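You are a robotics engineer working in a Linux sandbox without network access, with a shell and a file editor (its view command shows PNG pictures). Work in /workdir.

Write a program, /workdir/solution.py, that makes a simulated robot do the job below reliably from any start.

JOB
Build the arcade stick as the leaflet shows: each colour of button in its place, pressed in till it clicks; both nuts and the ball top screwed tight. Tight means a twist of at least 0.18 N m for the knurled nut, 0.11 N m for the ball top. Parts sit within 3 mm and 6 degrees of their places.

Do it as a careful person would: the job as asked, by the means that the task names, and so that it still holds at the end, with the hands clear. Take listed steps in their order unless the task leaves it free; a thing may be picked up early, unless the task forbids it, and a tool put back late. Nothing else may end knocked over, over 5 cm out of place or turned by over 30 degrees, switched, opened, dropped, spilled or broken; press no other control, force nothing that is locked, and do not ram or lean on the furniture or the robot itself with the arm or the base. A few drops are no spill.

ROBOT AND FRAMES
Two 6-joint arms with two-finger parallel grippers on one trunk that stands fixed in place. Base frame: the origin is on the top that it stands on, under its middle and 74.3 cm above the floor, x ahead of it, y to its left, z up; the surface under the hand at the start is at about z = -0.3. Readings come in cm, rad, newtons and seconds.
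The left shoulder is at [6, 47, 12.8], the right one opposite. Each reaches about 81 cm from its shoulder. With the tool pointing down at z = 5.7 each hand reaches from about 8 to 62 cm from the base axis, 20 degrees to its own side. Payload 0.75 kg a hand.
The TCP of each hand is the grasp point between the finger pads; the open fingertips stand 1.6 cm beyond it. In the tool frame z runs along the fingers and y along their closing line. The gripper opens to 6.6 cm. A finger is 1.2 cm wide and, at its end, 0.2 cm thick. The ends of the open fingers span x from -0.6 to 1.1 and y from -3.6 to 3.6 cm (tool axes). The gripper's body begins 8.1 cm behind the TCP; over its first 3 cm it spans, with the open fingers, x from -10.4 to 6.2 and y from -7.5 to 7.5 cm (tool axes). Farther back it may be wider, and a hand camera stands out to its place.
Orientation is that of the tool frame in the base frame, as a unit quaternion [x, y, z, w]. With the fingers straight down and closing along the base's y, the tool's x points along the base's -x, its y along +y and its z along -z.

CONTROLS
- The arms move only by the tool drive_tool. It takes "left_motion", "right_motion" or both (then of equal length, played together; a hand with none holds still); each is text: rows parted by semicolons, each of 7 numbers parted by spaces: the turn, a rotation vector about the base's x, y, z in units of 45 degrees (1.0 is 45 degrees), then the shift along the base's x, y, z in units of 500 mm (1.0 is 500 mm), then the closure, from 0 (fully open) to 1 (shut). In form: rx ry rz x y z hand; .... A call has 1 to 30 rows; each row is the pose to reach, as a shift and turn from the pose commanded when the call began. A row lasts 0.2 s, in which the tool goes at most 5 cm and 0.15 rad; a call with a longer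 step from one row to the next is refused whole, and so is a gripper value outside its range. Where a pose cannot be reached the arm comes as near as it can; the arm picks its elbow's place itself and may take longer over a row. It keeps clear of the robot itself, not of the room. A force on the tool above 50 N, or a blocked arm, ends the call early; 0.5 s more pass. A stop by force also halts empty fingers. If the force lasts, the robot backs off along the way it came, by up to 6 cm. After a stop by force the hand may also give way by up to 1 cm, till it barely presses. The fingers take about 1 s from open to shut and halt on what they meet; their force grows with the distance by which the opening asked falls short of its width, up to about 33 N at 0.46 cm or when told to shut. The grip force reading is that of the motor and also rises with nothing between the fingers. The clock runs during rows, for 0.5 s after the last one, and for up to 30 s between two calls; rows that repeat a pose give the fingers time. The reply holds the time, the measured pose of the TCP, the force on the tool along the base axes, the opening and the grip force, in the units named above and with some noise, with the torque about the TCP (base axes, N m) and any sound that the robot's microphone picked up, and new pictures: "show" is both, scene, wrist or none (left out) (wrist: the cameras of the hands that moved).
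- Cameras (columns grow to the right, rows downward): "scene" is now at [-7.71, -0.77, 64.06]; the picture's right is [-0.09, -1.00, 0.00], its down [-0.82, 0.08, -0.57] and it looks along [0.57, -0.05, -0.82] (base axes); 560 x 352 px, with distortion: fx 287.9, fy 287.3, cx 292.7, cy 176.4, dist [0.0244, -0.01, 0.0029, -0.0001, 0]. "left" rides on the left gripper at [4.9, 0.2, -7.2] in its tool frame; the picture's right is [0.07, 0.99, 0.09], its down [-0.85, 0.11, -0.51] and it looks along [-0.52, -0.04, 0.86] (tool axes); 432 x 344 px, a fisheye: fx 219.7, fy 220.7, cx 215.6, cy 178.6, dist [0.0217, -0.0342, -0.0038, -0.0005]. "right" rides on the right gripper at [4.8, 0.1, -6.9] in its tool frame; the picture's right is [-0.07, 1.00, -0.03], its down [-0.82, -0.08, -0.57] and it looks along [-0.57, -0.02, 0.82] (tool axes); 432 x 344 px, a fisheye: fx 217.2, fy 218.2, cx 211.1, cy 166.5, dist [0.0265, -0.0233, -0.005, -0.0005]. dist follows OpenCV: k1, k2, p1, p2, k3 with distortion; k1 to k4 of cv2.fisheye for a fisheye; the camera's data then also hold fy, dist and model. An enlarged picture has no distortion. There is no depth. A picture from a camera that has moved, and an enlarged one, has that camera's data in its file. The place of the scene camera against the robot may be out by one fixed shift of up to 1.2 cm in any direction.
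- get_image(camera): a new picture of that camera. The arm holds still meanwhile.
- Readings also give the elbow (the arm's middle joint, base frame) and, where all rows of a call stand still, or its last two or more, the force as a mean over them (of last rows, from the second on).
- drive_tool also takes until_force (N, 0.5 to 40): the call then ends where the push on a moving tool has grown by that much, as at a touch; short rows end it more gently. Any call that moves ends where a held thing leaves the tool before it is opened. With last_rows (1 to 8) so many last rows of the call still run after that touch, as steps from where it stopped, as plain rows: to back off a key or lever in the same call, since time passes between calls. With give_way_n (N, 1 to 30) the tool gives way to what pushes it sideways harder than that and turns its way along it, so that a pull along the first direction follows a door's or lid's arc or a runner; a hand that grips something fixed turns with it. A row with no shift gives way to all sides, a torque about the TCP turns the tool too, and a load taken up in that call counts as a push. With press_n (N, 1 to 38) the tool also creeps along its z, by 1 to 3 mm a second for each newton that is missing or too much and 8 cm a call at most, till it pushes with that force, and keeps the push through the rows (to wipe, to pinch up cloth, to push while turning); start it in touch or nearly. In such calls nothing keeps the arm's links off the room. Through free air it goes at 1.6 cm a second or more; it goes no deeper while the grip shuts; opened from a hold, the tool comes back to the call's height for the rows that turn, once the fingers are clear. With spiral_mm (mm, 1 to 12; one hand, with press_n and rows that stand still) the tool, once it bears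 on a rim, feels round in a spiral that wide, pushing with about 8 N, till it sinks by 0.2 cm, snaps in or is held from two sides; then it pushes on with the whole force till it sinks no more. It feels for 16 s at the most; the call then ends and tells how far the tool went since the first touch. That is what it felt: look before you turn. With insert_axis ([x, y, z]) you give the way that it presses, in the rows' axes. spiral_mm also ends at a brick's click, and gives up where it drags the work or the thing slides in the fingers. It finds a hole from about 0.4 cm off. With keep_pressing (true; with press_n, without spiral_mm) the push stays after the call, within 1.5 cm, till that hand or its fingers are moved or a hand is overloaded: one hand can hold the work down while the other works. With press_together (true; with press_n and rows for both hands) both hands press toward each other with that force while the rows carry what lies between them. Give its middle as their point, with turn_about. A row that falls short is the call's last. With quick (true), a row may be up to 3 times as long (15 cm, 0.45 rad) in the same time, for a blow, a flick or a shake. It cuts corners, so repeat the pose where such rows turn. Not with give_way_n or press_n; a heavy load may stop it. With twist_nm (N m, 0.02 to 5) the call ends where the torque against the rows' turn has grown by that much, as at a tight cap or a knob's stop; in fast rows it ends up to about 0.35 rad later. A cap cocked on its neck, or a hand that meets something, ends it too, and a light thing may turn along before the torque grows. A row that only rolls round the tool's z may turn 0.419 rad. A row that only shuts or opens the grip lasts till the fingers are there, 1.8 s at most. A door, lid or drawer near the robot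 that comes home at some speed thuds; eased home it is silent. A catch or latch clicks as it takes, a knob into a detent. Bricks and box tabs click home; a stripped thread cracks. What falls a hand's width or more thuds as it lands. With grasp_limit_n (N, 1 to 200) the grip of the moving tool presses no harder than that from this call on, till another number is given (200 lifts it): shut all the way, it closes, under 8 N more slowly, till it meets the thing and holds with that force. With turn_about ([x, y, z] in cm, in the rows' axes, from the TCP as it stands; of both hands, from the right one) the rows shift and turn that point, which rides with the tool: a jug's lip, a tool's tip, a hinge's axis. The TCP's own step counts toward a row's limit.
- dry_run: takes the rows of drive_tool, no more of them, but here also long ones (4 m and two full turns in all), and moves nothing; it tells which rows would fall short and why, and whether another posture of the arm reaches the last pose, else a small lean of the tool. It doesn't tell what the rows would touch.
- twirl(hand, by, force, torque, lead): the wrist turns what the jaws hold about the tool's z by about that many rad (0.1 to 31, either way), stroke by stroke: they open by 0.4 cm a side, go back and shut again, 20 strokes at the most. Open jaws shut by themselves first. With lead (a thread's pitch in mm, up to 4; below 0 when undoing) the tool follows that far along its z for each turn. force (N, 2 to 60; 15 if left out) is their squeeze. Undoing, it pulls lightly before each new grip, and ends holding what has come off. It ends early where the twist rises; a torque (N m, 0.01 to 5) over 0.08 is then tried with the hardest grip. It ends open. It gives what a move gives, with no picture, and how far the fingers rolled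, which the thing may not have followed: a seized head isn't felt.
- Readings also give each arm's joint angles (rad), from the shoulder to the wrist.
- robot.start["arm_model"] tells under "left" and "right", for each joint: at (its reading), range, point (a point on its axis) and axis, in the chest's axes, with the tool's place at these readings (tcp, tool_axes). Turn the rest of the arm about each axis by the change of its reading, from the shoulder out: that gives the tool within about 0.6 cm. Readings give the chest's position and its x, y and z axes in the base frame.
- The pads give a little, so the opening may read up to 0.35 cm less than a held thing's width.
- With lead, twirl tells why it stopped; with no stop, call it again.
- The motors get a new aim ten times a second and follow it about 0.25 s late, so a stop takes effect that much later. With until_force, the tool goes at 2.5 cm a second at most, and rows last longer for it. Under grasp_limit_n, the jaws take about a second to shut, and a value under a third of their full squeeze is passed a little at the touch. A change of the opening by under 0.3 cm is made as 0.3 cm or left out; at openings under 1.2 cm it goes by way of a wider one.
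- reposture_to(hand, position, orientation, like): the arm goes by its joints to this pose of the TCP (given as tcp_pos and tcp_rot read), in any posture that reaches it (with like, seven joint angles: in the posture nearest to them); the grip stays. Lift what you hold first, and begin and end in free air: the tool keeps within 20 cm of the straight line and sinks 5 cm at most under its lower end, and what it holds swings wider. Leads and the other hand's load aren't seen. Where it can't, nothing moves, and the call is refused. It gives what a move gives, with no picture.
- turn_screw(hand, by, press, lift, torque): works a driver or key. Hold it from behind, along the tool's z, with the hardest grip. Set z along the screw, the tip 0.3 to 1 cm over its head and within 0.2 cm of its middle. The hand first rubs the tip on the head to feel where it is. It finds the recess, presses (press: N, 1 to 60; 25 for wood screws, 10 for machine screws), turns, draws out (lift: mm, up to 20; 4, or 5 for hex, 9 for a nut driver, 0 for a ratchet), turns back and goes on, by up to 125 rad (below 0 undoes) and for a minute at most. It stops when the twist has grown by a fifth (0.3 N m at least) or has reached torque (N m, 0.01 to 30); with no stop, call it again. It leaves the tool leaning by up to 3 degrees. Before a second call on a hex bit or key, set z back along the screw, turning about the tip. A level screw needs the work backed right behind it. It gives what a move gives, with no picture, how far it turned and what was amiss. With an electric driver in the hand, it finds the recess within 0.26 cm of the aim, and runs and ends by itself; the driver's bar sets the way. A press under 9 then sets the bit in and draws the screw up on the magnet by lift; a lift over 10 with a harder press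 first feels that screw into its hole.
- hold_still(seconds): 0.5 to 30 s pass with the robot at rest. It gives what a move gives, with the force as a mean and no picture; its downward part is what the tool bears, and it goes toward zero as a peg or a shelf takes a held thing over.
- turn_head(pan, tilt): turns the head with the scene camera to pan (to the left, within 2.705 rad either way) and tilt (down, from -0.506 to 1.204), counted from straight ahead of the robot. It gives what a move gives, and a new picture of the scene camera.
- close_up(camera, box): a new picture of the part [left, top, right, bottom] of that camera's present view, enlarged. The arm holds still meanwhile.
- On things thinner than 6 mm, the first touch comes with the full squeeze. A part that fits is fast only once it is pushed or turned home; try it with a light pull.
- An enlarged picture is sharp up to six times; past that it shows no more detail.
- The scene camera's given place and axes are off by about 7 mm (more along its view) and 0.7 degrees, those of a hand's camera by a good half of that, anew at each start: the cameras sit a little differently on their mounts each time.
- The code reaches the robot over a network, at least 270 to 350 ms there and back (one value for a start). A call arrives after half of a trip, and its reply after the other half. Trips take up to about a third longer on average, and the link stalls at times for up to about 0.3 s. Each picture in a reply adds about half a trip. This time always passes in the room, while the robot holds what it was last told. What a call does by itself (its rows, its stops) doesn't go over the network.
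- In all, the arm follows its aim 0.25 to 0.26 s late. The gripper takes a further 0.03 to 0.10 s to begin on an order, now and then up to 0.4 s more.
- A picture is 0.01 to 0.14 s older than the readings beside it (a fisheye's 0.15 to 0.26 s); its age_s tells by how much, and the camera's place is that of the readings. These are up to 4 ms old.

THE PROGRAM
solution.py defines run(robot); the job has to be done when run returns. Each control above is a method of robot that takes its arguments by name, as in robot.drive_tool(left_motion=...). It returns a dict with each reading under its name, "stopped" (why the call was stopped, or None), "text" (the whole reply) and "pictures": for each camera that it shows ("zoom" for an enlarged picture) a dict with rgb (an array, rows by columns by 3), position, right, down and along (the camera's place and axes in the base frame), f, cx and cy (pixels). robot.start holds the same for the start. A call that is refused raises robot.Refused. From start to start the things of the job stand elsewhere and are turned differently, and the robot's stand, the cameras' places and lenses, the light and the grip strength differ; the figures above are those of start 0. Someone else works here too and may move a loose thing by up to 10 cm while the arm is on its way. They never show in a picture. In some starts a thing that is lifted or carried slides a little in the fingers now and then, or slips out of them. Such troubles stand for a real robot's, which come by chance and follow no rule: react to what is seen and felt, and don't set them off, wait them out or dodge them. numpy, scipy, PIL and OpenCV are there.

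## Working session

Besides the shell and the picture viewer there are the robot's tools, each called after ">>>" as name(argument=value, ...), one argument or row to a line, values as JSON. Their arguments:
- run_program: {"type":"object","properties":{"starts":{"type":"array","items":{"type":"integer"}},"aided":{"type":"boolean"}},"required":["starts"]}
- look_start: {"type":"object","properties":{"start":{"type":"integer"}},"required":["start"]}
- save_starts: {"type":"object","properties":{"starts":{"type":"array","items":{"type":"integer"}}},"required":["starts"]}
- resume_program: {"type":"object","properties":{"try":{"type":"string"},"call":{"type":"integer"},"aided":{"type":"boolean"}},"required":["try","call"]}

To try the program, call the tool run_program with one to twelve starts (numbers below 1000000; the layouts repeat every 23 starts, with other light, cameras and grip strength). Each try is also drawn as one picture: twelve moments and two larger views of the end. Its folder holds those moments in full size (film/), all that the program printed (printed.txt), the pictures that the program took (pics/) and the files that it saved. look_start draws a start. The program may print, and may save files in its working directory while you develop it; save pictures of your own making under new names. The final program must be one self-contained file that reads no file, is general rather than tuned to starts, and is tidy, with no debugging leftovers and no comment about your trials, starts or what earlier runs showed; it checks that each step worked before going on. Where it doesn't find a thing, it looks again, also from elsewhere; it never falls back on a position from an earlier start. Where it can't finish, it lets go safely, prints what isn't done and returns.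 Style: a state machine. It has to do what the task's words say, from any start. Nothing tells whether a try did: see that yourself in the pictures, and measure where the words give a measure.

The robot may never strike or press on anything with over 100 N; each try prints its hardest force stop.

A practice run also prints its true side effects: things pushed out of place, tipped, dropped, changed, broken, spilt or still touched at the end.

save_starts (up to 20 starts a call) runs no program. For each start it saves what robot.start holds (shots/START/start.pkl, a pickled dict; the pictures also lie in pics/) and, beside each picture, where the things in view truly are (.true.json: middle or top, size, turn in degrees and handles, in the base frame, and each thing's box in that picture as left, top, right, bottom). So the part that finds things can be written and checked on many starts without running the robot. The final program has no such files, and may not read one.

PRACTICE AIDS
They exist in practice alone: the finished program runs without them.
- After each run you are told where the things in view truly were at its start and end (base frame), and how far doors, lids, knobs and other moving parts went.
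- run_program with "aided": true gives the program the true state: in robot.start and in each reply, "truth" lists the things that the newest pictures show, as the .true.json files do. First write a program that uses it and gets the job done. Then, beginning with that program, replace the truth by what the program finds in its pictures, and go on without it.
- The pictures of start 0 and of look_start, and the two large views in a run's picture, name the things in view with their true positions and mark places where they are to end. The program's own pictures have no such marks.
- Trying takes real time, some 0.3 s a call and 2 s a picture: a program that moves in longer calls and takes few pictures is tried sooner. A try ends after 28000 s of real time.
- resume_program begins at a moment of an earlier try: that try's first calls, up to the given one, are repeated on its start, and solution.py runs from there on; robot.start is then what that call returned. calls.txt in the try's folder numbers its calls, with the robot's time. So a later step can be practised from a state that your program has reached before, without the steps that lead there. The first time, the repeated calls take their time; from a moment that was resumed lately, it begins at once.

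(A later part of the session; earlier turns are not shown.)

```bash
cd /workdir && cat src/60_moves.py src/62_handling.py src/64_screwing.py src/70_job.py
```

```text
# --------------------------------------------------------------------------
# Moves of a hand
# --------------------------------------------------------------------------

DIP = 0.006  # how far the shoulder's aim leads when the hand feels its way down


def travel(arm, goal, obstacles, load=()):
    """Takes the hand through free air to a pose; load is the balls that make up what it holds."""
    arm.follow(route(arm, goal, np.vstack([finger_balls(arm.opening), *load]), obstacles))


def park(arm, obstacles):
    """Takes the hand out of the way of the other hand and of the head's camera."""
    goal = pose([30.0, 1.25 * arm.chain.shoulder[1], 27.0], DOWN)
    if length(step_between(arm.tool, goal)[:3]) > 6:
        travel(arm, goal, obstacles)


def rise(arm, height):
    """Lifts the TCP to a height, however deep its last command lay."""
    goal = raised(arm, arm.posture, height, 0)
    for _ in range(4):
        if arm.tool[2, 3] > height - 0.4:
            return
        arm.move(goal, 1.5)
    raise Setback("the hand does not come up")


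def settle(arm, goal, aside, height, tries=5):
    """Repeats a move until the tool rests near enough to a pose, and tells whether it does."""
    for _ in range(tries):
        arm.move(goal, 1.2)
        miss = arm.tool[:3, 3] - goal[:3, 3]
        if miss[2] > 0.7:
            raise Setback("something is in the hand's way")
        if length(miss[:2]) < aside and abs(miss[2]) < height:
            return True
    return False


def touch_down(arm):
    """Lowers the hand, which is all but in touch, till it bears lightly on what lies under it."""
    for _ in range(5):
        height = arm.tool[2, 3]
        arm.sink(carry(arm.tool, Z * FINGERTIP), np.zeros(3), 1.3 * DIP)
        if arm.tool[2, 3] > height - 0.08:
            return


def viewpoint(arm, target, back, aside, height, roll, obstacles):
    """A pose from which the hand's camera sees a point, as near as can be to the one described."""
    foot, bearing = arm.foot, arm.bearing(target)
    distance = length((target - foot)[:2]) - back
    for nearer in range(0, 24, 2):
        tool = pose(foot + turn(Z * bearing) @ [distance - nearer, aside, height], turn(Z * (bearing + roll)) @ DOWN)
        lean = turn_vector(turn_between(tool[:3, :3] @ [-0.4, 0, 0.92], target - carry(tool, arm.mount[:3, 3])))
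        tool = pose(tool[:3, 3], turn(lean * 0.55 / max(length(lean), 0.55)) @ tool[:3, :3])
        posture = arm.chain.reach(tool)
        if posture is not None and posture[2] > 0.6 \
                and clearance(arm_balls(arm, posture, finger_balls(FULL_OPENING)), obstacles) > 3:
            return tool
    return None
# --------------------------------------------------------------------------
# Handling one part, from the table to its seat
# --------------------------------------------------------------------------

# Where a part that catches is tried next, along and across the arm.
PROBES = ((0.0, 0.0), (0.15, 0.0), (-0.15, 0.12), (0.0, -0.24), (-0.15, 0.12))
PRESS_FORCES = (12.0, 22.0, 29.0, 35.0)


class Handling:
    """Carries out a plan. While the part is held, grip is its pose in the tool's frame."""

    def __init__(self, bench, plan):
        self.bench, self.plan = bench, plan
        self.arm, self.part, self.step, self.kind = plan.arm, plan.part, plan.step, plan.part.kind
        self.width = self.kind.width * bench.scale
        self.grip = None
        self.amends, self.catches = np.zeros(3), 0

    @property
    def holding(self):
        return self.grip is not None and self.arm.closure == 1 and self.arm.opening > 0.4 * self.width

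    @property
    def held(self):
        return self.arm.tool @ self.grip

    def at_height(self, frame, height):
        """A pose of the part slid along the camera's line of sight, on which a picture tells least."""
        sight = carry(frame, Z * self.part.shape.height / 2) - carry(self.arm.tool, self.arm.mount[:3, 3])
        return shifted(frame, sight / sight[2] * (height - frame[2, 3]))

    def hover(self):
        lift = hover_lift(self.part, self.bench.scale)
        self.arm.open_to(FULL_OPENING)
        travel(self.arm, shifted(self.plan.source @ self.plan.hold, Z * lift), self.bench.obstacles())

    def approach(self):
        """Hovers over the part and looks at it. Tells whether it still lies as planned."""
        arm, part, plan = self.arm, self.part, self.plan
        self.hover()
        seen = self.bench.sight_part(arm.look(part.middle, 0.65), part, plan.source)
        if seen is None:
            self.bench.loose.remove(part)
            return False
        frame = seen.frame if seen.spot[2] > self.bench.table + 0.9 else self.at_height(seen.frame, self.bench.table)
        moved = step_between(plan.source, frame)
        part.frame = plan.source = frame
        return length(moved[:2]) < 1.2 and abs(moved[5]) < 0.25

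    def take(self, floor):
        """Grips and lifts the part; the fingertips go no lower than the floor."""
        arm, part, plan = self.arm, self.part, self.plan
        goal = plan.source @ plan.hold
        on_floor = lowest_tip(goal) < floor
        goal = shifted(goal, Z * max(floor + 0.1 - lowest_tip(goal), 0))
        clear = carry(plan.source, Z * part.shape.height)[2] + 0.4 - lowest_tip(goal)
        opening = min(self.width + 1.4, FULL_OPENING)
        arm.open_to(opening)
        settle(arm, shifted(goal, Z * clear), min(0.25, (opening - self.width) / 4), 0.3)
        settle(arm, goal, 0.15, 0.1 if part.shape.height < 1.6 and not on_floor else 0.2, tries=4)
        if on_floor:
            touch_down(arm)
        grip = inverse(arm.tool) @ plan.source
        arm.grip(0)
        if abs(arm.opening + 0.15 - self.width) > 0.4:
            raise Setback(f"the fingers did not close on the {self.kind.name}")
        self.grip = shifted(grip, -Y * grip[1, 3])
        self.bench.loose.remove(part)
        rise(arm, goal[2, 3] + hover_lift(part, self.bench.scale))
        self.sight_held(arm.look(carry(self.held, Z), 0.6), trust=0)

    def sight_held(self, view, trust=0.15):
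        """Finds how the part sits in the fingers; trust is the start that the known grip has over a new one."""
        if not self.holding:
            raise Setback(f"the {self.kind.name} has left the fingers")
        shape, twist = self.part.shape, 0.01 if self.kind.period else 1e-4
        kept = refine(view, shape, self.held, (0.01, 0.01, 0.01, 0.002, 0.002, twist / 5), reaches=(2, 2))
        fit = track(view, shape, self.held, (0.2, 0.1, 0.15, 0.015, 0.02, twist), 0.6, level=False)
        if fit.support < kept.support + trust * (1 - kept.support) / 0.4:
            fit = kept
        held = self.at_height(fit.frame, self.held[2, 3]) if self.kind is BALL else fit.frame
        self.grip = inverse(self.arm.tool) @ held
        return fit

    def sight(self):
        """Finds the part and the case in one picture, so that the camera's errors cancel out."""
        view = self.arm.look(carry(self.arm.tool, [-0.5, 0, 2.5]), 0.72)
        self.sight_held(view)
        self.bench.sight_case(view, [(self.part.shape, self.held)])

    def carry_to(self, goal):
        hull = carry(self.grip, np.vstack([piece.hull()[::4] for piece in self.part.shape.solids]))
        travel(self.arm, goal, self.bench.obstacles(), np.c_[hull, np.zeros(len(hull))])

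    def seat(self, height):
        """The pose that the part is to have when its foot is at a height over the panel."""
        seat = shifted(self.bench.seat(self.step, height), self.amends)
        yaw = yaw_of(inverse(seat) @ self.plan.target)
        return nudged(seat, (0, 0, 0, 0, 0, yaw - wrap(yaw, self.kind.period) if self.kind.period else yaw))

    def tool_at(self, height):
        return self.seat(height) @ inverse(self.grip)

    def offset(self):
        """What the part lacks to stand over its seat (x, y, yaw), and the height of its foot."""
        held = self.held
        height = (inverse(self.seat(0)) @ held)[2, 3] / self.bench.scale
        seat = self.seat(height)
        yaw = yaw_of(inverse(held) @ seat) if self.kind.period else 0.0
        return np.r_[(seat - held)[:2, 3], yaw], height

    def insert(self):
        """Brings the part down into its seat as far as the fingers allow."""
        arm, step = self.arm, self.step
        self.carry_to(self.tool_at(step.entry + HOVER))
        self.sight()
        if step.entry not in step.ledges:
            settle(arm, self.tool_at(step.entry + 0.4), 0.15, 0.3)
        for ledge in step.ledges:
            if self.offset()[1] > ledge + 0.7:
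                settle(arm, self.tool_at(ledge + 0.4), 0.2, 0.2, tries=3)
                self.sight()
            if self.kind is GATE:
                self.centre_over(ledge, tries=20)
                return
            if self.kind is BALL:
                self.sound(ledge)
            self.centre_over(ledge, tries=4)
            self.feel_past(ledge)
        if self.kind in TWISTS:
            self.catch_thread()
        else:
            arm.move(self.tool_at(lowest_held(step)), 0.6, touching=True)

    def centre_over(self, ledge, tries):
        """Brings the part to rest right over its seat, with its foot all but down at a ledge."""
        for attempt in range(tries):
            miss, height = self.offset()
            centred = length(miss * [1, 1, self.part.shape.core]) < 0.04 + 0.002 * attempt
            if height < ledge + (0.12 if centred else -0.12):
                return
            self.arm.sink(self.held[:3, 3], miss, DIP * np.clip((height - ledge - 0.08) / 0.3, 0, 1), touching=False)

    def sound(self, ledge):
        """Touches a ledge with the part's foot, beside its bore, to learn the ledge's height exactly."""
        aside = 0.45 * self.arm.tool[:3, 1]
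        settle(self.arm, shifted(self.tool_at(ledge + 0.4), aside), 0.1, 0.15)
        touch_down(self.arm)
        self.amend(ledge)
        self.arm.move(shifted(self.arm.tool, 0.4 * Z), 0.4)
        settle(self.arm, self.tool_at(ledge + 0.4), 0.2, 0.2, tries=3)

    def feel_past(self, ledge):
        """Lets the part sink past a ledge, and sways it while it rests there."""
        stalls = 0
        while stalls < 5:
            miss, height = self.offset()
            if height < ledge - (0.22 if self.kind is BALL else 0.4):
                return
            self.arm.sink(self.held[:3, 3], miss, DIP * min(1 + 0.3 * stalls, 2), 0.05 * stalls * (stalls > 1))
            stalls = stalls + 1 if self.offset()[1] > height - 0.08 else 0
        self.amend(ledge)
        self.amends += turn(Z * self.arm.bearing(self.held[:3, 3]))[:, :2] @ PROBES[self.catches]
        self.catches += 1
        raise Setback(f"the {self.kind.name} catches on its way in")

    def amend(self, ledge):
        """Corrects the seat's place by the height at which the part has come to rest on a ledge."""
        error = (self.held - self.at_height(self.held, self.seat(ledge)[2, 3]))[:3, 3]
        self.amends += error * min(1, 0.5 / max(length(error), 1e-6))

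    def catch_thread(self):
        """Lets the part sink onto its thread, and turns it till it holds."""
        touch_down(self.arm)
        lean = max(math.pi - tilt_of(self.arm.tool), 0.06)
        self.arm.roll(min(HARMLESS_LEAN / lean, self.arm.joints[ROLL] + 2.9), 0.2, keep_aim=True)

    def free_height(self):
        """A height of the TCP at which the part in the hand is clear of its seat."""
        over_seat = self.tool_at(self.step.entry + HOVER)[2, 3] if self.step else 0.0
        return max(self.arm.tool[2, 3] + 1.5, over_seat)

    def let_go(self, height):
        """Opens the fingers, and lifts the TCP to a height."""
        self.arm.grip(self.width + 0.8)
        self.grip = None
        rise(self.arm, height)

    def leave_seat(self):
        self.let_go(self.tool_at(self.step.entry + HOVER)[2, 3])
        self.amends = np.zeros(3)

    def set_down(self):
        """Stands the part on the table."""
        hold = inverse(self.grip)
        goal = (plan_setting_down(self.bench, self.arm, self.part, hold) if self.step else self.plan.target) @ hold
        goal = shifted(goal, Z * max(self.bench.table - lowest_tip(goal), 0))
        self.carry_to(shifted(goal, 2 * Z))
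        settle(self.arm, shifted(goal, 0.5 * Z), 0.4, 0.2)
        self.arm.move(shifted(goal, -0.15 * Z), 0.3, touching=True)
        held = self.held
        self.part.frame = upright([*held[:2, 3], self.bench.table], yaw_of(held))
        self.bench.loose.append(self.part)
        self.let_go(goal[2, 3] + hover_lift(self.part, self.bench.scale))

    def press(self):
        """Presses the button with the shut fingers, harder and harder, till it clicks."""
        arm, clicks = self.arm, self.arm.link.clicks
        tool = self.seat(self.step.home) @ self.plan.hold
        tip = np.array([0.22 - 0.5 * np.clip(tool[2, 0] / 0.08, -1, 1), 0.0, FINGERTIP])
        cap = carry(self.seat(self.step.home + 0.2), Z * self.part.shape.height)
        touch = pose(cap - tool[:3, :3] @ tip, tool)
        arm.grip(0)
        if length(step_between(arm.tool, tool)[3:]) > 0.15:
            travel(arm, shifted(touch, 2.0 * Z), self.bench.obstacles())
        settle(arm, shifted(touch, 0.4 * Z), 0.2, 0.2)
        arm.move(shifted(touch, -0.2 * Z), 0.3, touching=True)
        for force in PRESS_FORCES:
            if arm.link.clicks == clicks:
                arm.push(carry(arm.tool, tip), force)
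        rise(arm, touch[2, 3] + 2.0)

    def look_from(self, roll):
        """Takes the empty hand over the seat, turned by an angle."""
        seat, obstacles = self.bench.seat(self.step, self.step.entry)[:3, 3], self.bench.obstacles()
        tool = viewpoint(self.arm, seat, 1.0, 0.0, seat[2] + 6.5, roll, obstacles)
        if tool is not None:
            self.arm.open_to(FULL_OPENING)
            travel(self.arm, tool, obstacles)

    def sight_seated(self):
        """The pose in which the part stands at its seat, or None if it is not there."""
        self.arm.grip(FULL_OPENING)
        view = self.arm.look(self.seat(self.step.home)[:3, 3], 0.72)
        self.bench.sight_case(view)
        seat = self.seat(self.step.home)
        spread = (0.08, 0.08, 0.3, 0.02, 0.02, 0.02 if self.kind.period else 1e-4)
        fit = max((refine(view, self.part.shape, shifted(seat, Z * height), spread)
                   for height in np.arange(-0.2, self.step.entry - self.step.home + 0.3, 0.2)),
                  key=lambda fit: fit.support)
        return fit.frame if fit.support > 0.45 else None


def lowest_tip(tool):
    return carry(tool, Fingers.BODY[:2])[:, 2].min()
# --------------------------------------------------------------------------
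# Screwing a part down
# --------------------------------------------------------------------------

TWIST_MARGIN = 0.11  # the wrist's friction and noise show in the reading
SEAT_STIFFNESS = 0.8  # N m for each radian that a part is turned on after it has met its seat
MOST_TURN = 60.0
MOST_STRAIN = 0.7  # a longer turn under load means that the pads slip or the case turns along
< truncated lines 318-374 >
..., 32, 56)]
PANEL_LEVEL = 4.8
MOST_SETBACKS = 9
# How far over its home a part may seem to stand when it has been let go.
MOST_PROUD = {SMALL_BUTTON: 1.2, LARGE_BUTTON: 1.2, NUT: 1.05, BALL: 1.05}


class State(enum.Enum):
    FIND_CASE = "find_case"
    READ_LEAFLET = "read_leaflet"
    CALIBRATE = "calibrate"
    SURVEY = "survey"
    CHOOSE = "choose"
    SEARCH = "search"
    GRASP = "grasp"
    SET_DOWN = "set_down"
    INSERT = "insert"
    SCREW = "screw"
    CHECK = "check"
    PRESS = "press"
    RESEAT = "reseat"
    FIND_CASE_AGAIN = "find_case_again"
    RECOVER = "recover"
    FINISH = "finish"


class Job:
    """Each state has the method that its value names, which returns the next state."""

    def __init__(self, robot):
        self.link = Link(robot)
        self.arms = [Arm(self.link, side) for side in ("left", "right")]
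        self.head = Head(self.link)
        self.bench = self.first_sight = self.leaflet = self.handling = self.failed = None
        self.steps = self.last_seen = None
        self.setbacks = self.searches = self.doubts = self.clicks = 0
        self.tight = False

    def run(self):
        state = State.FIND_CASE
        while state is not None:
            try:
                state = getattr(self, state.value)()
            except Setback as setback:
                print(f"{state.name}: {setback}")
                self.setbacks += 1
                if state is not State.RECOVER:
                    self.failed = state, setback
                state = State.RECOVER
            if state and self.setbacks > MOST_SETBACKS:
                state = State.FINISH

    def park_all(self, but=None):
        for arm in self.arms:
            if arm is not but:
                park(arm, self.bench.obstacles() if self.bench else [])

    def spot_case(self, level):
        """A picture of the head's camera, the case's fit in it, and the size that goes with this level of its panel."""
        self.park_all()
        guess, scale = guess_case(self.head.turn((0.0, 0.4, -0.4)[self.setbacks % 3], 1.03), level)
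        view = self.head.look(carry(guess, CASE_BODY.scaled(1.15 * scale).pieces[0].hull()))
        fit = search_case(view, PANEL.scaled(scale), guess, 2.0)
        if fit.support < 0.4:
            raise Setback("the case is not to be seen")
        return view, fit, scale

    def find_case(self):
        view, fit, scale = self.spot_case(PANEL_LEVEL)
        seen = inverse(view.pose) @ fit.frame
        self.first_sight = view, pose(seen[:3, 3] / scale, seen)
        farther = (PANEL_LEVEL - view.eye[2]) / (fit.frame[2, 3] - view.eye[2])
        case = upright(view.eye + (fit.frame[:3, 3] - view.eye) * farther, yaw_of(fit.frame))
        self.bench = Bench(self.arms, case, scale * farther)
        return State.READ_LEAFLET

    def read_leaflet(self):
        case = [(self.bench.body, self.bench.case)]
        for pan, tilt in ((0.0, 0.8), (0.55, 0.8), (-0.55, 0.8), (0.0, 0.5)):
            whole = self.head.turn(pan, tilt)
            cover_all(whole, case)
            for outline in blue_patches(whole, 60)[:4]:
                view = self.head.zoom(outline, 1.6)
                cover_all(view, case)
                paints, corners = read_drawing(view) or (None, None)
                if paints is None:
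                    continue
                sheet, misfit = locate_sheet(view, corners, self.bench.table)
                if misfit < 5:
                    self.steps, self.leaflet = steps_for(paints), (view, corners)
                    self.bench.fixtures.append(sheet)
                    return State.CALIBRATE
        raise Setback("the leaflet is not to be seen")

    def calibrate(self):
        calibration = Calibration(self.arms, self.bench.case, self.bench.scale)
        obstacles = self.bench.obstacles() + [(TABLE_TOP, pose(8 * Z))]
        for arm in self.arms:
            self.park_all(but=arm)
            calibration.sight_fingers(arm)
            sightings = 0
            for place in CALIBRATION_VIEWS:
                target = carry(calibration.case, 3 * X)
                tool = viewpoint(arm, target, *place, obstacles)
                if tool is not None:
                    posture = arm.chain.reach(tool)
                    arm.follow(arm.swing(arm.posture, posture) + [posture] * 2)
                    sightings += calibration.sight_case(arm, arm.look(target, 0.6))
            if sightings < 3:
                raise Setback(f"the {arm.side} hand does not see the case")
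        if calibration.weed() > 2:
            raise Setback("the case has moved while the hands looked at it")
        view, seen = self.first_sight
        self.head.correct(view, calibration.case @ inverse(pose(seen[:3, 3] * calibration.scale, seen)))
        self.bench = Bench(self.arms, calibration.case, calibration.scale)
        view, corners = self.leaflet
        self.bench.fixtures.append(locate_sheet(self.head.place(view), corners, self.bench.table)[0])
        return State.SURVEY

    def look_over(self, tiles):
        """Looks at squares of the table with the head, and then closely at what is new in them."""
        bench = self.bench
        self.park_all()
        for tile in tiles:
            view = self.head.look(tile + grid((-16, 19), (-17, 17), (bench.table,), 0)[:, :3])
            for part in bench.find(view, tile + grid((-8, 0, 8), (-8, 0, 8), (0,), 0)[:, :3], 4.5):
                if not bench.knows(part):
                    half = part.shape.radius + 3
                    view = self.head.look(part.middle + grid((-half, half), (-half, half), (-2, 4), 0)[:, :3])
                    bench.note(bench.find(view, [part.spot], 1.5))

    def look_closely(self, spots):
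        """Looks with the hands at spots of the table, till the part that is missing turns up."""
        bench = self.bench
        for spot in spots:
            arm = min(self.arms, key=lambda arm: length(spot - arm.foot))
            tool = viewpoint(arm, spot, min(2, length(spot - arm.foot) - 24), 0, 18, 0, bench.obstacles())
            if tool is None or self.candidates():
                continue
            self.park_all(but=arm)
            arm.open_to(FULL_OPENING)
            travel(arm, tool, bench.obstacles())
            seen = bench.find(arm.look(spot, 0.55), spot + grid((-4, 4), (-4, 4), (0,), 0)[:, :3], 4.5)
            bench.note(seen, outdating=True)

    def spots_by_promise(self):
        """All spots of the table: first those that the head cannot see, or near where the part was lost."""
        bench, eye = self.bench, self.head.whole.eye
        solid = bench.fixtures + [(bench.body, bench.case)]

        def remoteness(spot):
            hidden = clearance((np.linspace(spot, eye, 40), np.zeros(40)), solid) < 3.0
            return (25.0 if self.last_seen is None else length((spot - self.last_seen)[:2])) + 15.0 * (not hidden)

        spots = grid(np.arange(0.0, 61, 10), np.arange(-50.0, 51, 10), (bench.table,), 0)[:, :3]
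        return sorted((spot for spot in spots if clearance((spot[None] + 2.5 * Z, np.zeros(1)), solid) > -2), key=remoteness)

    def survey(self):
        self.look_over(TILES)
        self.setbacks = 0
        return State.CHOOSE

    def candidates(self):
        return [part for part in self.bench.loose if self.steps[0].takes(part)]

    def surplus(self):
        """Parts of which more were seen than the kit has, so that some of them are something else."""
        return [part for part in self.bench.loose if sum(step.takes(part) for step in self.steps)
                < sum((other.kind, other.paint) == (part.kind, part.paint) for other in self.bench.loose)]

    def choose(self):
        if not self.steps:
            return State.FINISH
        bench, step, parts = self.bench, self.steps[0], self.candidates()
        if not parts:
            return State.SEARCH
        parts = sorted(parts, key=lambda part: -part.merit)[:sum(other.takes(parts[0]) for other in self.steps)]
        plan = cheapest(plan_fitting(bench, self.arms, part, step) for part in parts)
        if plan is None or plan.cost > 3 * RELAY_COST:
            plan = cheapest([plan, *(plan_relay(bench, self.arms, part, step) for part in parts)])
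        if plan is None:
            self.lose(parts[0], parts[0].spot)
            raise Setback(f"no hand can bring the {step} to its place")
        self.handling = Handling(bench, plan)
        return State.GRASP

    def lose(self, part, near):
        """Gives up what was known about a part's place."""
        self.bench.loose = [other for other in self.bench.loose if other is not part]
        self.last_seen, self.searches = near * [1, 1, 0], 0

    def search(self):
        """Looks for the part that is missing, each time in another way."""
        self.searches += 1
        if self.searches == 1:
            self.look_over([] if self.last_seen is None else [self.last_seen])
        elif self.searches == 2:
            self.look_closely([part.spot for part in self.surplus()] + self.spots_by_promise()[:8])
        elif self.searches == 3:
            self.look_over(TILES)
        elif self.searches == 4:
            self.look_closely(self.spots_by_promise()[8:])
        else:
            print(f"The {self.steps[0]} is not to be found.")
            return State.FINISH
        return State.CHOOSE

    def grasp(self):
        handling = self.handling
        self.park_all(but=handling.arm)
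        self.last_seen, self.searches = handling.part.spot * [1, 1, 0], 0
        if not handling.approach():
            raise Setback(f"the {self.steps[0]} is not where it was")
        handling.take(self.bench.table)
        return State.INSERT if handling.step else State.SET_DOWN

    def set_down(self):
        self.handling.set_down()
        return State.CHOOSE

    def insert(self):
        self.handling.insert()
        self.bench.fitted.append(self.steps[0])
        self.handling.leave_seat()
        return State.CHECK

    def check(self):
        """Makes sure that the part is in its seat, and that it has clicked or is tight if it has to."""
        handling, step = self.handling, self.steps[0]
        if step.kind in BUTTONS and self.link.clicks > self.clicks:
            return self.step_done()
        frame = handling.sight_seated()
        proud = math.inf if frame is None else step_between(self.bench.seat(step), frame)[2]
        if proud > (0.45 if self.tight else MOST_PROUD.get(step.kind, 0.3)):
            return self.doubt(frame)
        if step.kind in BUTTONS:
            return State.PRESS
        return State.SCREW if step.kind in TWISTS and not self.tight else self.step_done()

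    def doubt(self, frame):
        """Looks from other sides at a part that does not seem to be in its seat, before that is believed."""
        handling, step = self.handling, self.steps[0]
        self.doubts += 1
        if self.doubts % 3:
            handling.look_from(1.2 * (-1) ** self.doubts)
            return State.CHECK
        if self.tight:
            self.tight = False
            raise Setback(f"the {step} binds before it is down")
        if frame is not None:
            handling.part.frame = handling.plan.source = frame
            return State.RESEAT
        self.bench.fitted.remove(step)
        self.lose(handling.part, self.bench.seat(step)[:3, 3])
        raise Setback(f"the {step} is not in its seat")

    def press(self):
        self.handling.press()
        if self.link.clicks == self.clicks:
            raise Setback(f"the {self.steps[0]} did not click")
        return State.CHECK

    def screw(self):
        screwing = max((Screwing(self.bench, arm, self.steps[0]) for arm in (self.handling.arm, *self.arms)),
                       key=lambda screwing: screwing.stroke)
        if not screwing.stroke:
            raise Setback(f"no hand can turn the {self.steps[0]}")
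        self.park_all(but=screwing.arm)
        self.handling.arm = screwing.arm
        screwing.run()
        self.tight = True
        return State.CHECK

    def reseat(self):
        """Takes up again a part that has stuck on its way in."""
        self.setbacks += 1
        self.bench.fitted.remove(self.steps[0])
        self.bench.loose.append(self.handling.part)
        self.handling.hover()
        self.handling.take(self.bench.case[2, 3] + lowest_floor(self.steps[0]) * self.bench.scale)
        return State.INSERT

    def step_done(self):
        self.steps.pop(0)
        self.setbacks = self.searches = self.doubts = 0
        self.clicks, self.tight, self.last_seen = self.link.clicks, False, None
        return State.CHOOSE

    def recover(self):
        """Gets the hand clear after a setback, and decides where to take the work up again."""
        handling, (state, setback) = self.handling, self.failed
        if state in (State.FIND_CASE, State.READ_LEAFLET, State.CALIBRATE):
            return State.FIND_CASE
        if state in (State.SURVEY, State.CHOOSE, State.SEARCH, State.FIND_CASE_AGAIN):
            return state
        arm = handling.arm
        if handling.holding:
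            rise(arm, handling.free_height())
        else:
            if handling.grip is not None:
                self.lose(handling.part, arm.tool[:3, 3])
            if state is State.GRASP:
                arm.bad_stances.append(handling.plan.source @ handling.plan.hold)
            handling.let_go(arm.tool[2, 3] + 3.0)
        return State.FIND_CASE_AGAIN if isinstance(setback, CaseLost) else self.resume()

    def resume(self):
        handling = self.handling
        if handling.holding:
            return State.INSERT if handling.step and handling.catches < len(PROBES) else State.SET_DOWN
        if self.steps[0] in self.bench.fitted:
            handling.look_from(0.0)
            return State.CHECK
        return State.CHOOSE if handling.part in self.bench.loose else State.SEARCH

    def find_case_again(self):
        """Finds the case with the head after the hand has lost sight of it."""
        bench = self.bench
        view, fit, _ = self.spot_case(bench.case[2, 3])
        bench.case = upright(view.on_level(view.project(fit.frame[:3, 3]), bench.case[2, 3]), yaw_of(fit.frame))
        return self.resume()

    def finish(self):
        try:
            if self.handling and self.handling.holding:
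                rise(self.handling.arm, self.handling.free_height())
                self.handling.set_down()
            elif self.handling:
                self.handling.let_go(self.handling.arm.tool[2, 3])
            self.park_all()
        except Setback as setback:
            print(f"The hands stay where they are: {setback}")
        if self.steps is None:
            print("Not done: the whole build.")
        elif self.steps:
            print("Not done:", ", ".join(map(str, self.steps)))
        else:
            print("The arcade stick is built.")


def run(robot):
    Job(robot).run()
```

```bash
cd /workdir && cat exp/trace.py exp/W.py exp/L.sh
```

```text
# ---- development tracing of the state machine
import traceback
MM=np.array([10,10,10,57,57,57])
def fmt(v): return '['+' '.join('%.1f'%x for x in v)+']'
def wrapm(cls,name,fn):
    old=getattr(cls,name); setattr(cls,name,lambda self,*a,**k: fn(old,self,*a,**k))
JOB=[None]; TRUTH={}
def _state(name):
    def f(old,self):
        JOB[0]=self; LINK[0]=self.link; TAG[0]=name
        try: r=old(self)
        except Setback as e: log('SETBACK',name,e); raise
        b=self.bench
        if name in('survey','search'):
            log(name,len(b.loose),'; '.join('%s-%s %d (%d,%d)'%(p.kind.name[:4],p.paint[:3],100*p.merit,*p.spot[:2]) for p in b.loose))
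        if name=='calibrate':
            log('calibrated scale %.3f table %.2f'%(b.scale,b.table),[s.paint[:3] for s in self.steps[:10]]); rec('cal',fix=np.eye(4),case=b.case,scale=b.scale)
            if 'PICK' in globals(): self.steps=[self.steps[i] for i in PICK]
        if name=='choose' and r is State.GRASP:
            p=self.handling.plan; log('STEP',self.steps[0],p.arm.side,'cost %.1f lean %.2f'%(p.cost,math.asin(-p.hold[2,0])),'' if p.step else 'RELAY','r %.0f %.0f'%tuple(length((f[:3,3]-p.arm.chain.shoulder)[:2]) for f in(p.source,p.target)))
        if name=='choose': snapshot(self)
        return r
    return f
def snapshot(j):
    b=j.bench
    rec('snap',case=b.case,scale=b.scale,table=b.table,sheet=(b.fixtures[-1][0].pieces[0].half[0]/22,b.fixtures[-1][1]),loose=[(p.kind.name,p.paint,p.frame,p.merit) for p in b.loose],
        steps=[(s.kind.name,s.paint,s.place) for s in j.steps],fitted=[(s.kind.name,s.paint,s.place) for s in b.fitted],head=(j.head.shift,j.head.twist),
        arms=[(a.offsets,a.mount_error,a.slack,a.closure) for a in j.arms])
for _s in State: wrapm(Job,_s.value,_state(_s.value))
def _sp(old,self,view,part,frame):
    r=old(self,view,part,frame); log('  hover',r and '%.2f %s'%(r.merit,fmt(step_between(frame,r.frame)*MM))); rec('fit',what='hover',name=part.kind.name,frame=r.frame if r else frame); return r
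wrapm(Bench,'sight_part',_sp)
def _sh(old,self,view,**k):
    g=self.grip; r=old(self,view,**k); log('  held %.2f'%r.support,fmt(step_between(g,self.grip)*MM),'open %.2f/%.2f'%(self.arm.opening,self.width)); rec('fit',what='held',name=self.kind.name,frame=r.frame); return r
wrapm(Handling,'sight_held',_sh)
def _sc(old,self,view,*a,**k):
    c=self.case; r=old(self,view,*a,**k); log('  case %.2f %d'%(r.support,r.count),fmt(step_between(c,self.case)*MM)); rec('fit',what='case',name='case',frame=r.frame); return r
wrapm(Bench,'sight_case',_sc)
def true_offset(h):
    T=h.arm.link.readings.get('truth') or []; c=[t for t in T if 'case' in t['name']]
    if not c or not h.step: return ''
    seat=h.seat(0)[:3,3]; me=[t for t in T if t['name'][-4:]==h.kind.name[-4:] or t['name'][:5]==h.kind.name[:5]]
    me=[t for t in me if length((t['centre']-seat)[:2])<2.5]
    return ' '.join('TRUE %s z %s tilt %s'%(fmt((np.array(t['centre'])-c[0]['centre']-(seat-h.bench.case[:3,3]))[:2]*10),t.get('foot_top_z'),t.get('tilt')) for t in me)
def off():
    h=JOB[0].handling
    if h is None or h.grip is None or h.step is None: return ''
    m,z=h.offset(); return 'miss %s z %.2f'%(fmt(m*[10,10,57]),z)
def _si(old,self): r=old(self); log('  sight',off(),true_offset(self)); return r
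wrapm(Handling,'sight',_si)
def _sk(old,self,point,miss,dip,sway=0.0,touching=True): r=old(self,point,miss,dip,sway,touching); log('    %s %.0f'%('sink' if touching else 'trim',dip*1e3)+(' sway %.1f'%(sway*10) if sway else ''),off(),'F %.0f'%self.force[2]); return r
wrapm(Arm,'sink',_sk)
def _pu(old,self,point,force):
    t=self.tool; c=self.link.clicks; r=old(self,point,force); log('    push',force,fmt(self.force),fmt((self.tool-t)[:3,3]*10),'CLICK'*(self.link.clicks-c)); return r
wrapm(Arm,'push',_pu)
def _ro(old,self,by,step,**k):
    q=self.joints; h=JOB[0].handling; st=''
    try: old(self,by,step,**k)
    except Stopped: st='STOP'; raise
    finally: log('    roll %.2f got %.3f'%(by,(q-self.joints)[5]),st,'M %.2f'%self.twist,'lead %.0f'%(-1e3*self.slack[5]),'at',fmt(((carry(self.tool,1.6*Z)-h.seat(0)[:3,3]))*10),'w %.2f g %.0f'%(self.opening,self._read('grip_force')))
wrapm(Arm,'roll',_ro)
def _ck(old,self): r=old(self); log('  CHECK',r if r is None else '%.2f'%step_between(self.bench.seat(self.step),r)[2],'panel z %.2f'%self.bench.case[2,3],true_offset(self)); return r
wrapm(Handling,'sight_seated',_ck)
def _co(old,self): log('misfit %.1f'%np.abs(self._misfits(self.values)).max()); return old(self)
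wrapm(Calibration,'weed',_co)
def _am(old,self,l): old(self,l); log('  amends',fmt(self.amends*10))
wrapm(Handling,'amend',_am)
def _ls(old,self): log('  release',off()); return old(self)
wrapm(Handling,'leave_seat',_ls)
_settle=settle
def settle(arm,goal,*a,**k):
    n=NCALL[0]; r=_settle(arm,goal,*a,**k); log('    settle',NCALL[0]-n,fmt((arm.tool-goal)[:3,3]*10)); return r
def run(robot):
    rec('start0',start=dict(robot.start))
    try: Job(robot).run()
    except Exception: log('CRASH',traceback.format_exc()[-600:]); print('CRASH')
    log('real time %.0f'%(time.time()-_T0))
"""W.py run [from to]: compact screwing log"""
import sys,re
a,b=(int(sys.argv[2]),int(sys.argv[3])) if len(sys.argv)>2 else (0,1e9); o=last=''
for l in open('/workdir/runs/%s/log.txt'%sys.argv[1]):
    m=re.match(r' *(\d+) +[\d.]+ +(.*)',l)
    if not m or not a<=int(m[1])<=b: continue
    x=m[2]; r=re.match(r'roll (\S+) got (\S+) (\w*) M (\S+) lead \S+ at (\[.*\]) w (\S+)',x); I=lambda s:'('+','.join('%d'%round(float(v)) for v in s[1:-1].split())+')'
    if r:
        by=float(r[1]); o+=last+' B%s\n'%I(r[5]) if by<0 else ' %d'%round(100*float(r[4]))+r[3]; last=' %s w%s'%(I(r[5]),r[6])
    elif x.startswith('settle'): o+=' s%s%s'%(x[7],I(x[9:]))
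    elif x.startswith('case'): o+=' case'+I(x[x.index('['):])
    elif x.startswith(('STEP','SETB','CHECK')): o+='\n'+m[1]+' '+x[:60]
print(o)
#!/bin/bash
# L.sh run from to [exclude]: compact log between call numbers
sed -E 's/^ *([0-9]+) +[0-9.]+ +/\1 /; s/-0\.0([] ])/0\1/g; s/([[ ])0\.0([] ])/\10\2/g' /workdir/runs/$1/log.txt | awk -v a=$2 -v b=$3 '$1>=a && $1<=b' | grep -Ev "${4:-XXXX}" | cut -c1-${W:-200}
```

```bash
cd /workdir && cat src/64_screwing.py; head -12 src/70_job.py; python3 exp/W.py 024_start10
```

```text
# --------------------------------------------------------------------------
# Screwing a part down
# --------------------------------------------------------------------------

TWIST_MARGIN = 0.11  # the wrist's friction and noise show in the reading
SEAT_STIFFNESS = 0.8  # N m for each radian that a part is turned on after it has met its seat
MOST_TURN = 60.0
MOST_STRAIN = 0.7  # a longer turn under load means that the pads slip or the case turns along


class Screwing:
    """Turns a part that stands on its thread down and tight."""

    def __init__(self, bench, arm, step):
        self.bench, self.arm, self.step = bench, arm, step
        self.width = step.kind.width * bench.scale
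        self.stroke, self.start, self.lift = plan_turning(bench, arm, step)
        self.wanted = TWISTS[step.kind] + TWIST_MARGIN
        self.turned = self.twist = 0.0

    def run(self):
        arm, over = self.arm, shifted(self.start, Z * self.lift)
        arm.open_to(self.width + 1.6)
        travel(arm, over, self.bench.obstacles())
        known = self.bench.seat(self.step)
        self.bench.sight_case(arm.look(known[:3, 3], 0.72))
        self.start = shifted(self.start, (self.bench.seat(self.step) - known)[:3, 3])
        while self.turned < MOST_TURN:
            self.take_hold()
            tight = self.make_stroke()
            arm.grip(self.width + 1.6)
            if tight:
                rise(arm, over[2, 3])
                return
            arm.roll(arm.posture[ROLL] - self.stroke / 2, 0.4)
        raise Setback(f"the {self.step} does not come down on its seat")

    def take_hold(self):
        if length((self.arm.tool - self.start)[:3, 3] * [1, 1, 0.5]) > 0.13:
            settle(self.arm, self.start, 0.13, 0.2, tries=4)
        self.arm.grip(0)
        if abs(self.arm.opening + 0.15 - self.width) > 0.4:
            raise Setback(f"the fingers did not close on the {self.step}")

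    def make_stroke(self):
        """Turns in steps that cannot overshoot the wanted twist by much, and tells whether it was reached."""
        left, strain = self.stroke, 0.0
        while left > 0 or self.twist >= self.wanted:
            angle = float(np.clip((self.wanted + 0.08 - self.twist) / SEAT_STIFFNESS, 0.04, min(max(left, 0.04), 0.41)))
            self.arm.roll(angle, 0.21, keep_aim=left < self.stroke)
            left, self.turned = left - angle, self.turned + angle
            before, self.twist = self.twist, self.arm.twist
            if min(before, self.twist) >= self.wanted:
                return True
            strain = strain + angle if min(before, self.twist) > self.wanted - 0.08 else 0.0
            if strain > MOST_STRAIN:
                raise Setback(f"the {self.step} gives way before it is tight")
        return False
# --------------------------------------------------------------------------
# The state machine
# --------------------------------------------------------------------------

# Where a hand looks at the case from: back from it, aside, height and roll.
CALIBRATION_VIEWS = ((20, 0, 24, 0), (6, -9, 21, 1.5), (9, 0, 14, 0), (6, 9, 21, -1.5), (14, 0, 31, 0), (27, 0, 16, 0))
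TILES = [np.array([x, y, 0.0]) for y in (-48, -24, 0, 24, 48) for x in (8, 32, 56)]
PANEL_LEVEL = 4.8
MOST_SETBACKS = 9
# How far over its home a part may seem to stand when it has been let go.
MOST_PROUD = {SMALL_BUTTON: 1.2, LARGE_BUTTON: 1.2, NUT: 1.05, BALL: 1.05}


90 STEP joystick unit left cost 0.3 lean -0.00  r 51 56 s1(0,0,0) s1(0,0,0) case(0,1,0,0,0,0) s2(1,1,1) case(0,0,0,0,0,0) case(0,0,0,0,0,0)
113 CHECK -0.23 panel z 5.48 TRUE [0.7 0.7] z [1.6, 10.5] tilt 0
113 STEP mounting plate left cost 1.8 lean -0.00  r 44 56 s1(0,0,0) s1(0,0,0) case(0,0,0,0,0,0) s1(0,0,-2) s1(0,1,0) case(0,0,0,0,0,0) case(0,0,0,0,0,0)
135 CHECK 0.01 panel z 5.56 TRUE [-0.4 1.7] z [5.2, 5.8] tilt 0
135 STEP knurled nut left cost 3.4 lean 0.08  r 35 59 s1(0,0,0) s1(0,0,0) case(0,0,0,0,0,0) s2(0,0,-1) case(0,0,0,0,0,0) 5 case(0,0,-1,0,1,0)
156 CHECK 0.61 panel z 5.50 TRUE [0.1 -1.1] z [6.4, 7.9] tilt 0 case(0,0,0,0,-1,0) s1(0,0,1) 8 4 7 7 7 4 8 3 4 4 1 10 3 (0,0,10) w2.58 B(2,-2,16)
 s1(0,0,-2) 3 5 9 6 5 6 6 6 6 5 8 4 5 (1,-1,7) w2.46 B(1,0,9)
 5 4 6 9 6 5 5 9 8 6 3 5 4 (0,0,8) w2.58 B(1,0,9)
 2 7 5 7 4 8 5 4 5 3 5 9 (1,0,9) w2.49 B(2,1,7)
 s1(0,0,1) 5 8 6 6 6 8 9 7 6 3 7 3 5 (0,0,10) w2.61 B(3,0,12)
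 s1(1,0,0) 7 4 5 6 8 5 8 7 7 5 6 7 2 (-1,0,9) w2.49 B(1,-1,16)
 s1(0,0,2) 5 8 3 3 8 3 1 6 8 4 3 3 (1,0,9) w2.61 B(1,0,8)
 6 4 2 7 9 42 39 case(0,0,0,0,0,0)
293 CHECK 0.04 panel z 5.52 TRUE [1.5 -0.2] z [5.8, 7.3] tilt 0
293 STEP knurled nut left cost 2.6 lean -0.00  r 39 53 s1(0,-1,0) s1(-1,0,1) case(0,0,-1,0,0,0) s1(1,0,0) case(0,0,0,0,0,0) 4 case(0,0,0,0,0,0)
322 CHECK 0.53 panel z 5.39 TRUE [0.9 0.8] z [6.4, 7.9] tilt 0 case(0,1,1,0,-1,0) s1(1,0,-1) 7 -2 7 6 10 12 11 19 17 19 30 26 45 77 case(1,-1,-1,0,0,0)
345 CHECK 0.51 panel z 5.38 TRUE [0.8 0.8] z [6.3, 7.8] tilt 0 case(0,0,0,0,0,0)
348 CHECK 0.44 panel z 5.37 TRUE [1.0 0.9] z [6.3, 7.8] tilt 0
348 STEP dust washer left cost 0.1 lean -0.00  r 47 56 s1(0,-1,0) s1(0,0,0) case(1,0,1,0,0,0) s1(0,0,1) case(0,0,0,0,0,0) case(0,0,0,0,0,0)
371 CHECK 0.00 panel z 5.49 TRUE [1.2 0.8] z [5.8, 6.1] tilt 0
371 STEP shaft sleeve left cost 0.4 lean -0.00  r 51 56 s1(1,0,0) s1(0,0,0) case(0,0,0,0,0,0) s2(1,0,1) case(1,0,0,0,0,0) case(0,0,0,0,0,0)
396 CHECK 0.22 panel z 5.47 TRUE [1.2 0.8] z [6.1, 9.3] tilt 0
396 STEP ball top right cost 1.3 lean 0.16  r 34 58 s1(1,-1,0) s1(-1,1,1) case(-1,0,0,0,0,0) s3(0,2,5) case(0,0,0,0,0,0) s4(0,0,-1) s2(0,0,1) -70 case(0,0,0,0,0,0)
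429 CHECK 0.57 panel z 5.51 TRUE [1.2 0.8] z [10.1, 13.6] tilt 0 case(1,0,0,0,0,0) s1(-1,0,0) 0 5 6 6 4 7 4 7 4 5 6 8 6 5 2 (-3,0,47) w3.19 B(-2,0,44)
 s2(0,0,0) 3 2 0 8 7 5 5 6 6 7 1 3 5 4 3 (-1,1,48) w3.45 B(0,0,48)
 6 4 3 3 5 5 5 4 7 8 7 5 4 5 9 5 (-2,0,46) w3.25 B(-1,0,46)
 s1(0,0,0) 3 1 5 5 6 0 6 4 6 4 4 2 8 4 4 (0,0,48) w3.48 B(0,0,47)
 9 4 3 4 5 4 4 4 3 3 5 3 5 4 3 (-1,-1,46) w3.25 B(1,-1,47)
 s1(1,0,-2) 4 4 2 4 1 3 9 3 7 5 4 6 5 3 5 (-1,0,49) w3.51 B(0,1,49)
 s1(0,1,2) 5 7 7 4 9 2 3 -1 9 10 4 5 4 6 5 6 (-2,0,52) w3.45 B(0,0,49)
 4 6 4 0 8 5 2 2 10 7 18 16 36 12 57 69 57 11 27 22 31 41 14 75 16 21 26 26 case(0,0,-1,0,0,0)
606 CHECK 0.06 panel z 5.46 TRUE [0.2 1.8] z [9.5, 13.0] tilt 0
```

```bash
cd /workdir && exp/L.sh 024_start10 293 348; cat exp/M.py
```

```text
293 case 0.82 465 [-0.5 -0.4 -0.3 -0.1 0.3 0.2]
293 CHECK 0.04 panel z 5.52 TRUE [1.5 -0.2] z [5.8, 7.3] tilt 0
293 STEP knurled nut left cost 2.6 lean -0.00  r 39 53
295 hover 0.88 [-3.1 1.6 3.5 0 -0.1 0]
296 settle 1 [0 -0.8 0.1]
297 settle 1 [-0.9 -0.2 0.6]
300 held 0.86 [-0.5 0.2 1.2 0 -0.3 0] open 2.55/2.64
302 held 0.94 [0.4 0 0.0 0 -0.2 0] open 2.55/2.64
302 case 0.93 599 [-0.1 0.1 -1.0 -0.2 0.1 0]
302 sight miss [0.9 1.1 0] z 3.12 TRUE [-0.1 -0.1] z [8.7, 10.2] tilt 1
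303 settle 1 [1.0 0.5 0.3]
304 held 0.87 [-0.1 -0.1 -0.1 0 0 0] open 2.55/2.64
304 case 0.89 569 [-0.2 -0.1 0.1 0 0 0.0]
304 sight miss [-1.1 -0.3 0] z 2.21 TRUE [1.9 1.9] z [7.7, 9.2] tilt 0
305 trim 6 miss [0.5 -0.8 0] z 1.81 F -3
306 trim 0 miss [-0.3 1.7 0] z 1.85 F -0
307 trim 0 miss [-0.1 -0.7 0] z 1.87 F -5
308 trim 0 miss [0.6 0.1 0] z 1.92 F -1
309 sink 6 miss [-1.4 1.0 0] z 1.73 F -2
310 sink 6 miss [-0.9 0.4 0] z 1.61 F -0
311 sink 6 miss [-0.7 0.1 0] z 1.61 F -0
312 sink 8 miss [-0.7 0 0] z 1.49 F 1
313 sink 6 miss [-1.1 0.5 0] z 1.49 F 3
314 sink 8 miss [-1.0 0.5 0] z 1.30 F -1
315 sink 8 miss [-0.9 1.1 0] z 1.15 F 2
316 sink 8 miss [-0.8 1.0 0] z 0.99 F 2
317 sink 8 miss [-0.8 1.0 0] z 0.99 F 4
318 roll 1.50 got 1.499  M 0.04 lead 1 at [-0.3 -0.8 13.3] w 2.52 g 33
318 release miss [0.8 1.2 0] z 0.99
322 case 0.89 397 [0.3 -0.1 -0.4 0.3 0.5 0]
322 CHECK 0.53 panel z 5.39 TRUE [0.9 0.8] z [6.4, 7.9] tilt 0
325 case 0.83 265 [0.1 0.8 0.9 -0.2 -0.6 -0.1]
326 settle 1 [1.0 -0.4 -0.9]
328 roll 0.41 got 0.409  M 0.07 lead 1 at [-0.5 -0.2 4.4] w 2.35 g 33
329 roll 0.38 got 0.376  M -0.02 lead 4 at [-0.5 -0.2 4.4] w 2.35 g 33
330 roll 0.41 got 0.409  M 0.07 lead 5 at [-0.4 -0.3 4.3] w 2.35 g 33
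331 roll 0.38 got 0.379  M 0.06 lead 8 at [-0.4 -0.3 4.3] w 2.35 g 33
332 roll 0.39 got 0.390  M 0.10 lead 7 at [-0.5 0 4.3] w 2.35 g 32
333 roll 0.34 got 0.334  M 0.12 lead 14 at [-0.6 -0.1 4.3] w 2.35 g 33
334 roll 0.31 got 0.308  M 0.11 lead 16 at [-0.6 -0.1 4.3] w 2.35 g 33
335 roll 0.32 got 0.319  M 0.19 lead 21 at [-0.6 0 4.3] w 2.35 g 33
336 roll 0.23 got 0.227  M 0.17 lead 19 at [-0.7 -0.1 4.2] w 2.35 g 33
337 roll 0.24 got 0.240  M 0.19 lead 23 at [-0.6 0 4.3] w 2.35 g 33
338 roll 0.22 got 0.217  M 0.30 lead 28 at [-0.5 -0.1 4.3] w 2.38 g 33
339 roll 0.09 got 0.090  M 0.26 lead 23 at [-0.5 -0.1 4.3] w 2.38 g 33
340 roll 0.14 got 0.121  M 0.45 lead 41 at [-0.5 -0.1 4.3] w 2.38 g 34
341 roll 0.04 got 0.025  M 0.77 lead 56 at [-0.5 -0.1 4.3] w 2.38 g 33
345 case 0.90 426 [1.3 -1.4 -1.0 -0.1 0.5 0.1]
345 CHECK 0.51 panel z 5.38 TRUE [0.8 0.8] z [6.3, 7.8] tilt 0
348 case 0.81 573 [-0.4 -0.1 -0.2 0 -0.1 0.1]
348 CHECK 0.44 panel z 5.37 TRUE [1.0 0.9] z [6.3, 7.8] tilt 0
348 STEP dust washer left cost 0.1 lean -0.00  r 47 56
"""M.py run from to step: raw readings"""
from lib import *
R=recs(sys.argv[1]); a,b=int(sys.argv[2]),int(sys.argv[3]); k=int(sys.argv[4]) if len(sys.argv)>4 else 1
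L={int(l.split()[0]):l for l in open('../runs/%s/log.txt'%sys.argv[1]) if ' roll ' in l}
C=[r for r in R if r['kind']=='call' and a<=r['n']<=b]
s=min(('left','right'),key=lambda s:C[0]['st'][s+'_tcp_pos'][2]); F=lambda v,m=1:','.join('%d'%round(x*m) for x in v)
for r in C[::k]:
    t=r['st']; m=re.search(r'roll (\S+) .*M (\S+) lead (\S+) at \[(.*)\]',L.get(r['n'],''))
    print(r['n'],'p',F(t[s+'_tcp_pos'],10),'F',F(t[s+'_ft_force']),'M',F(t[s+'_moment'],100),'w',t[s+'_gripper_width'],'q6 %.1f'%t[s+'_joint angles'][6],'lead '+m[3] if m else '')
```

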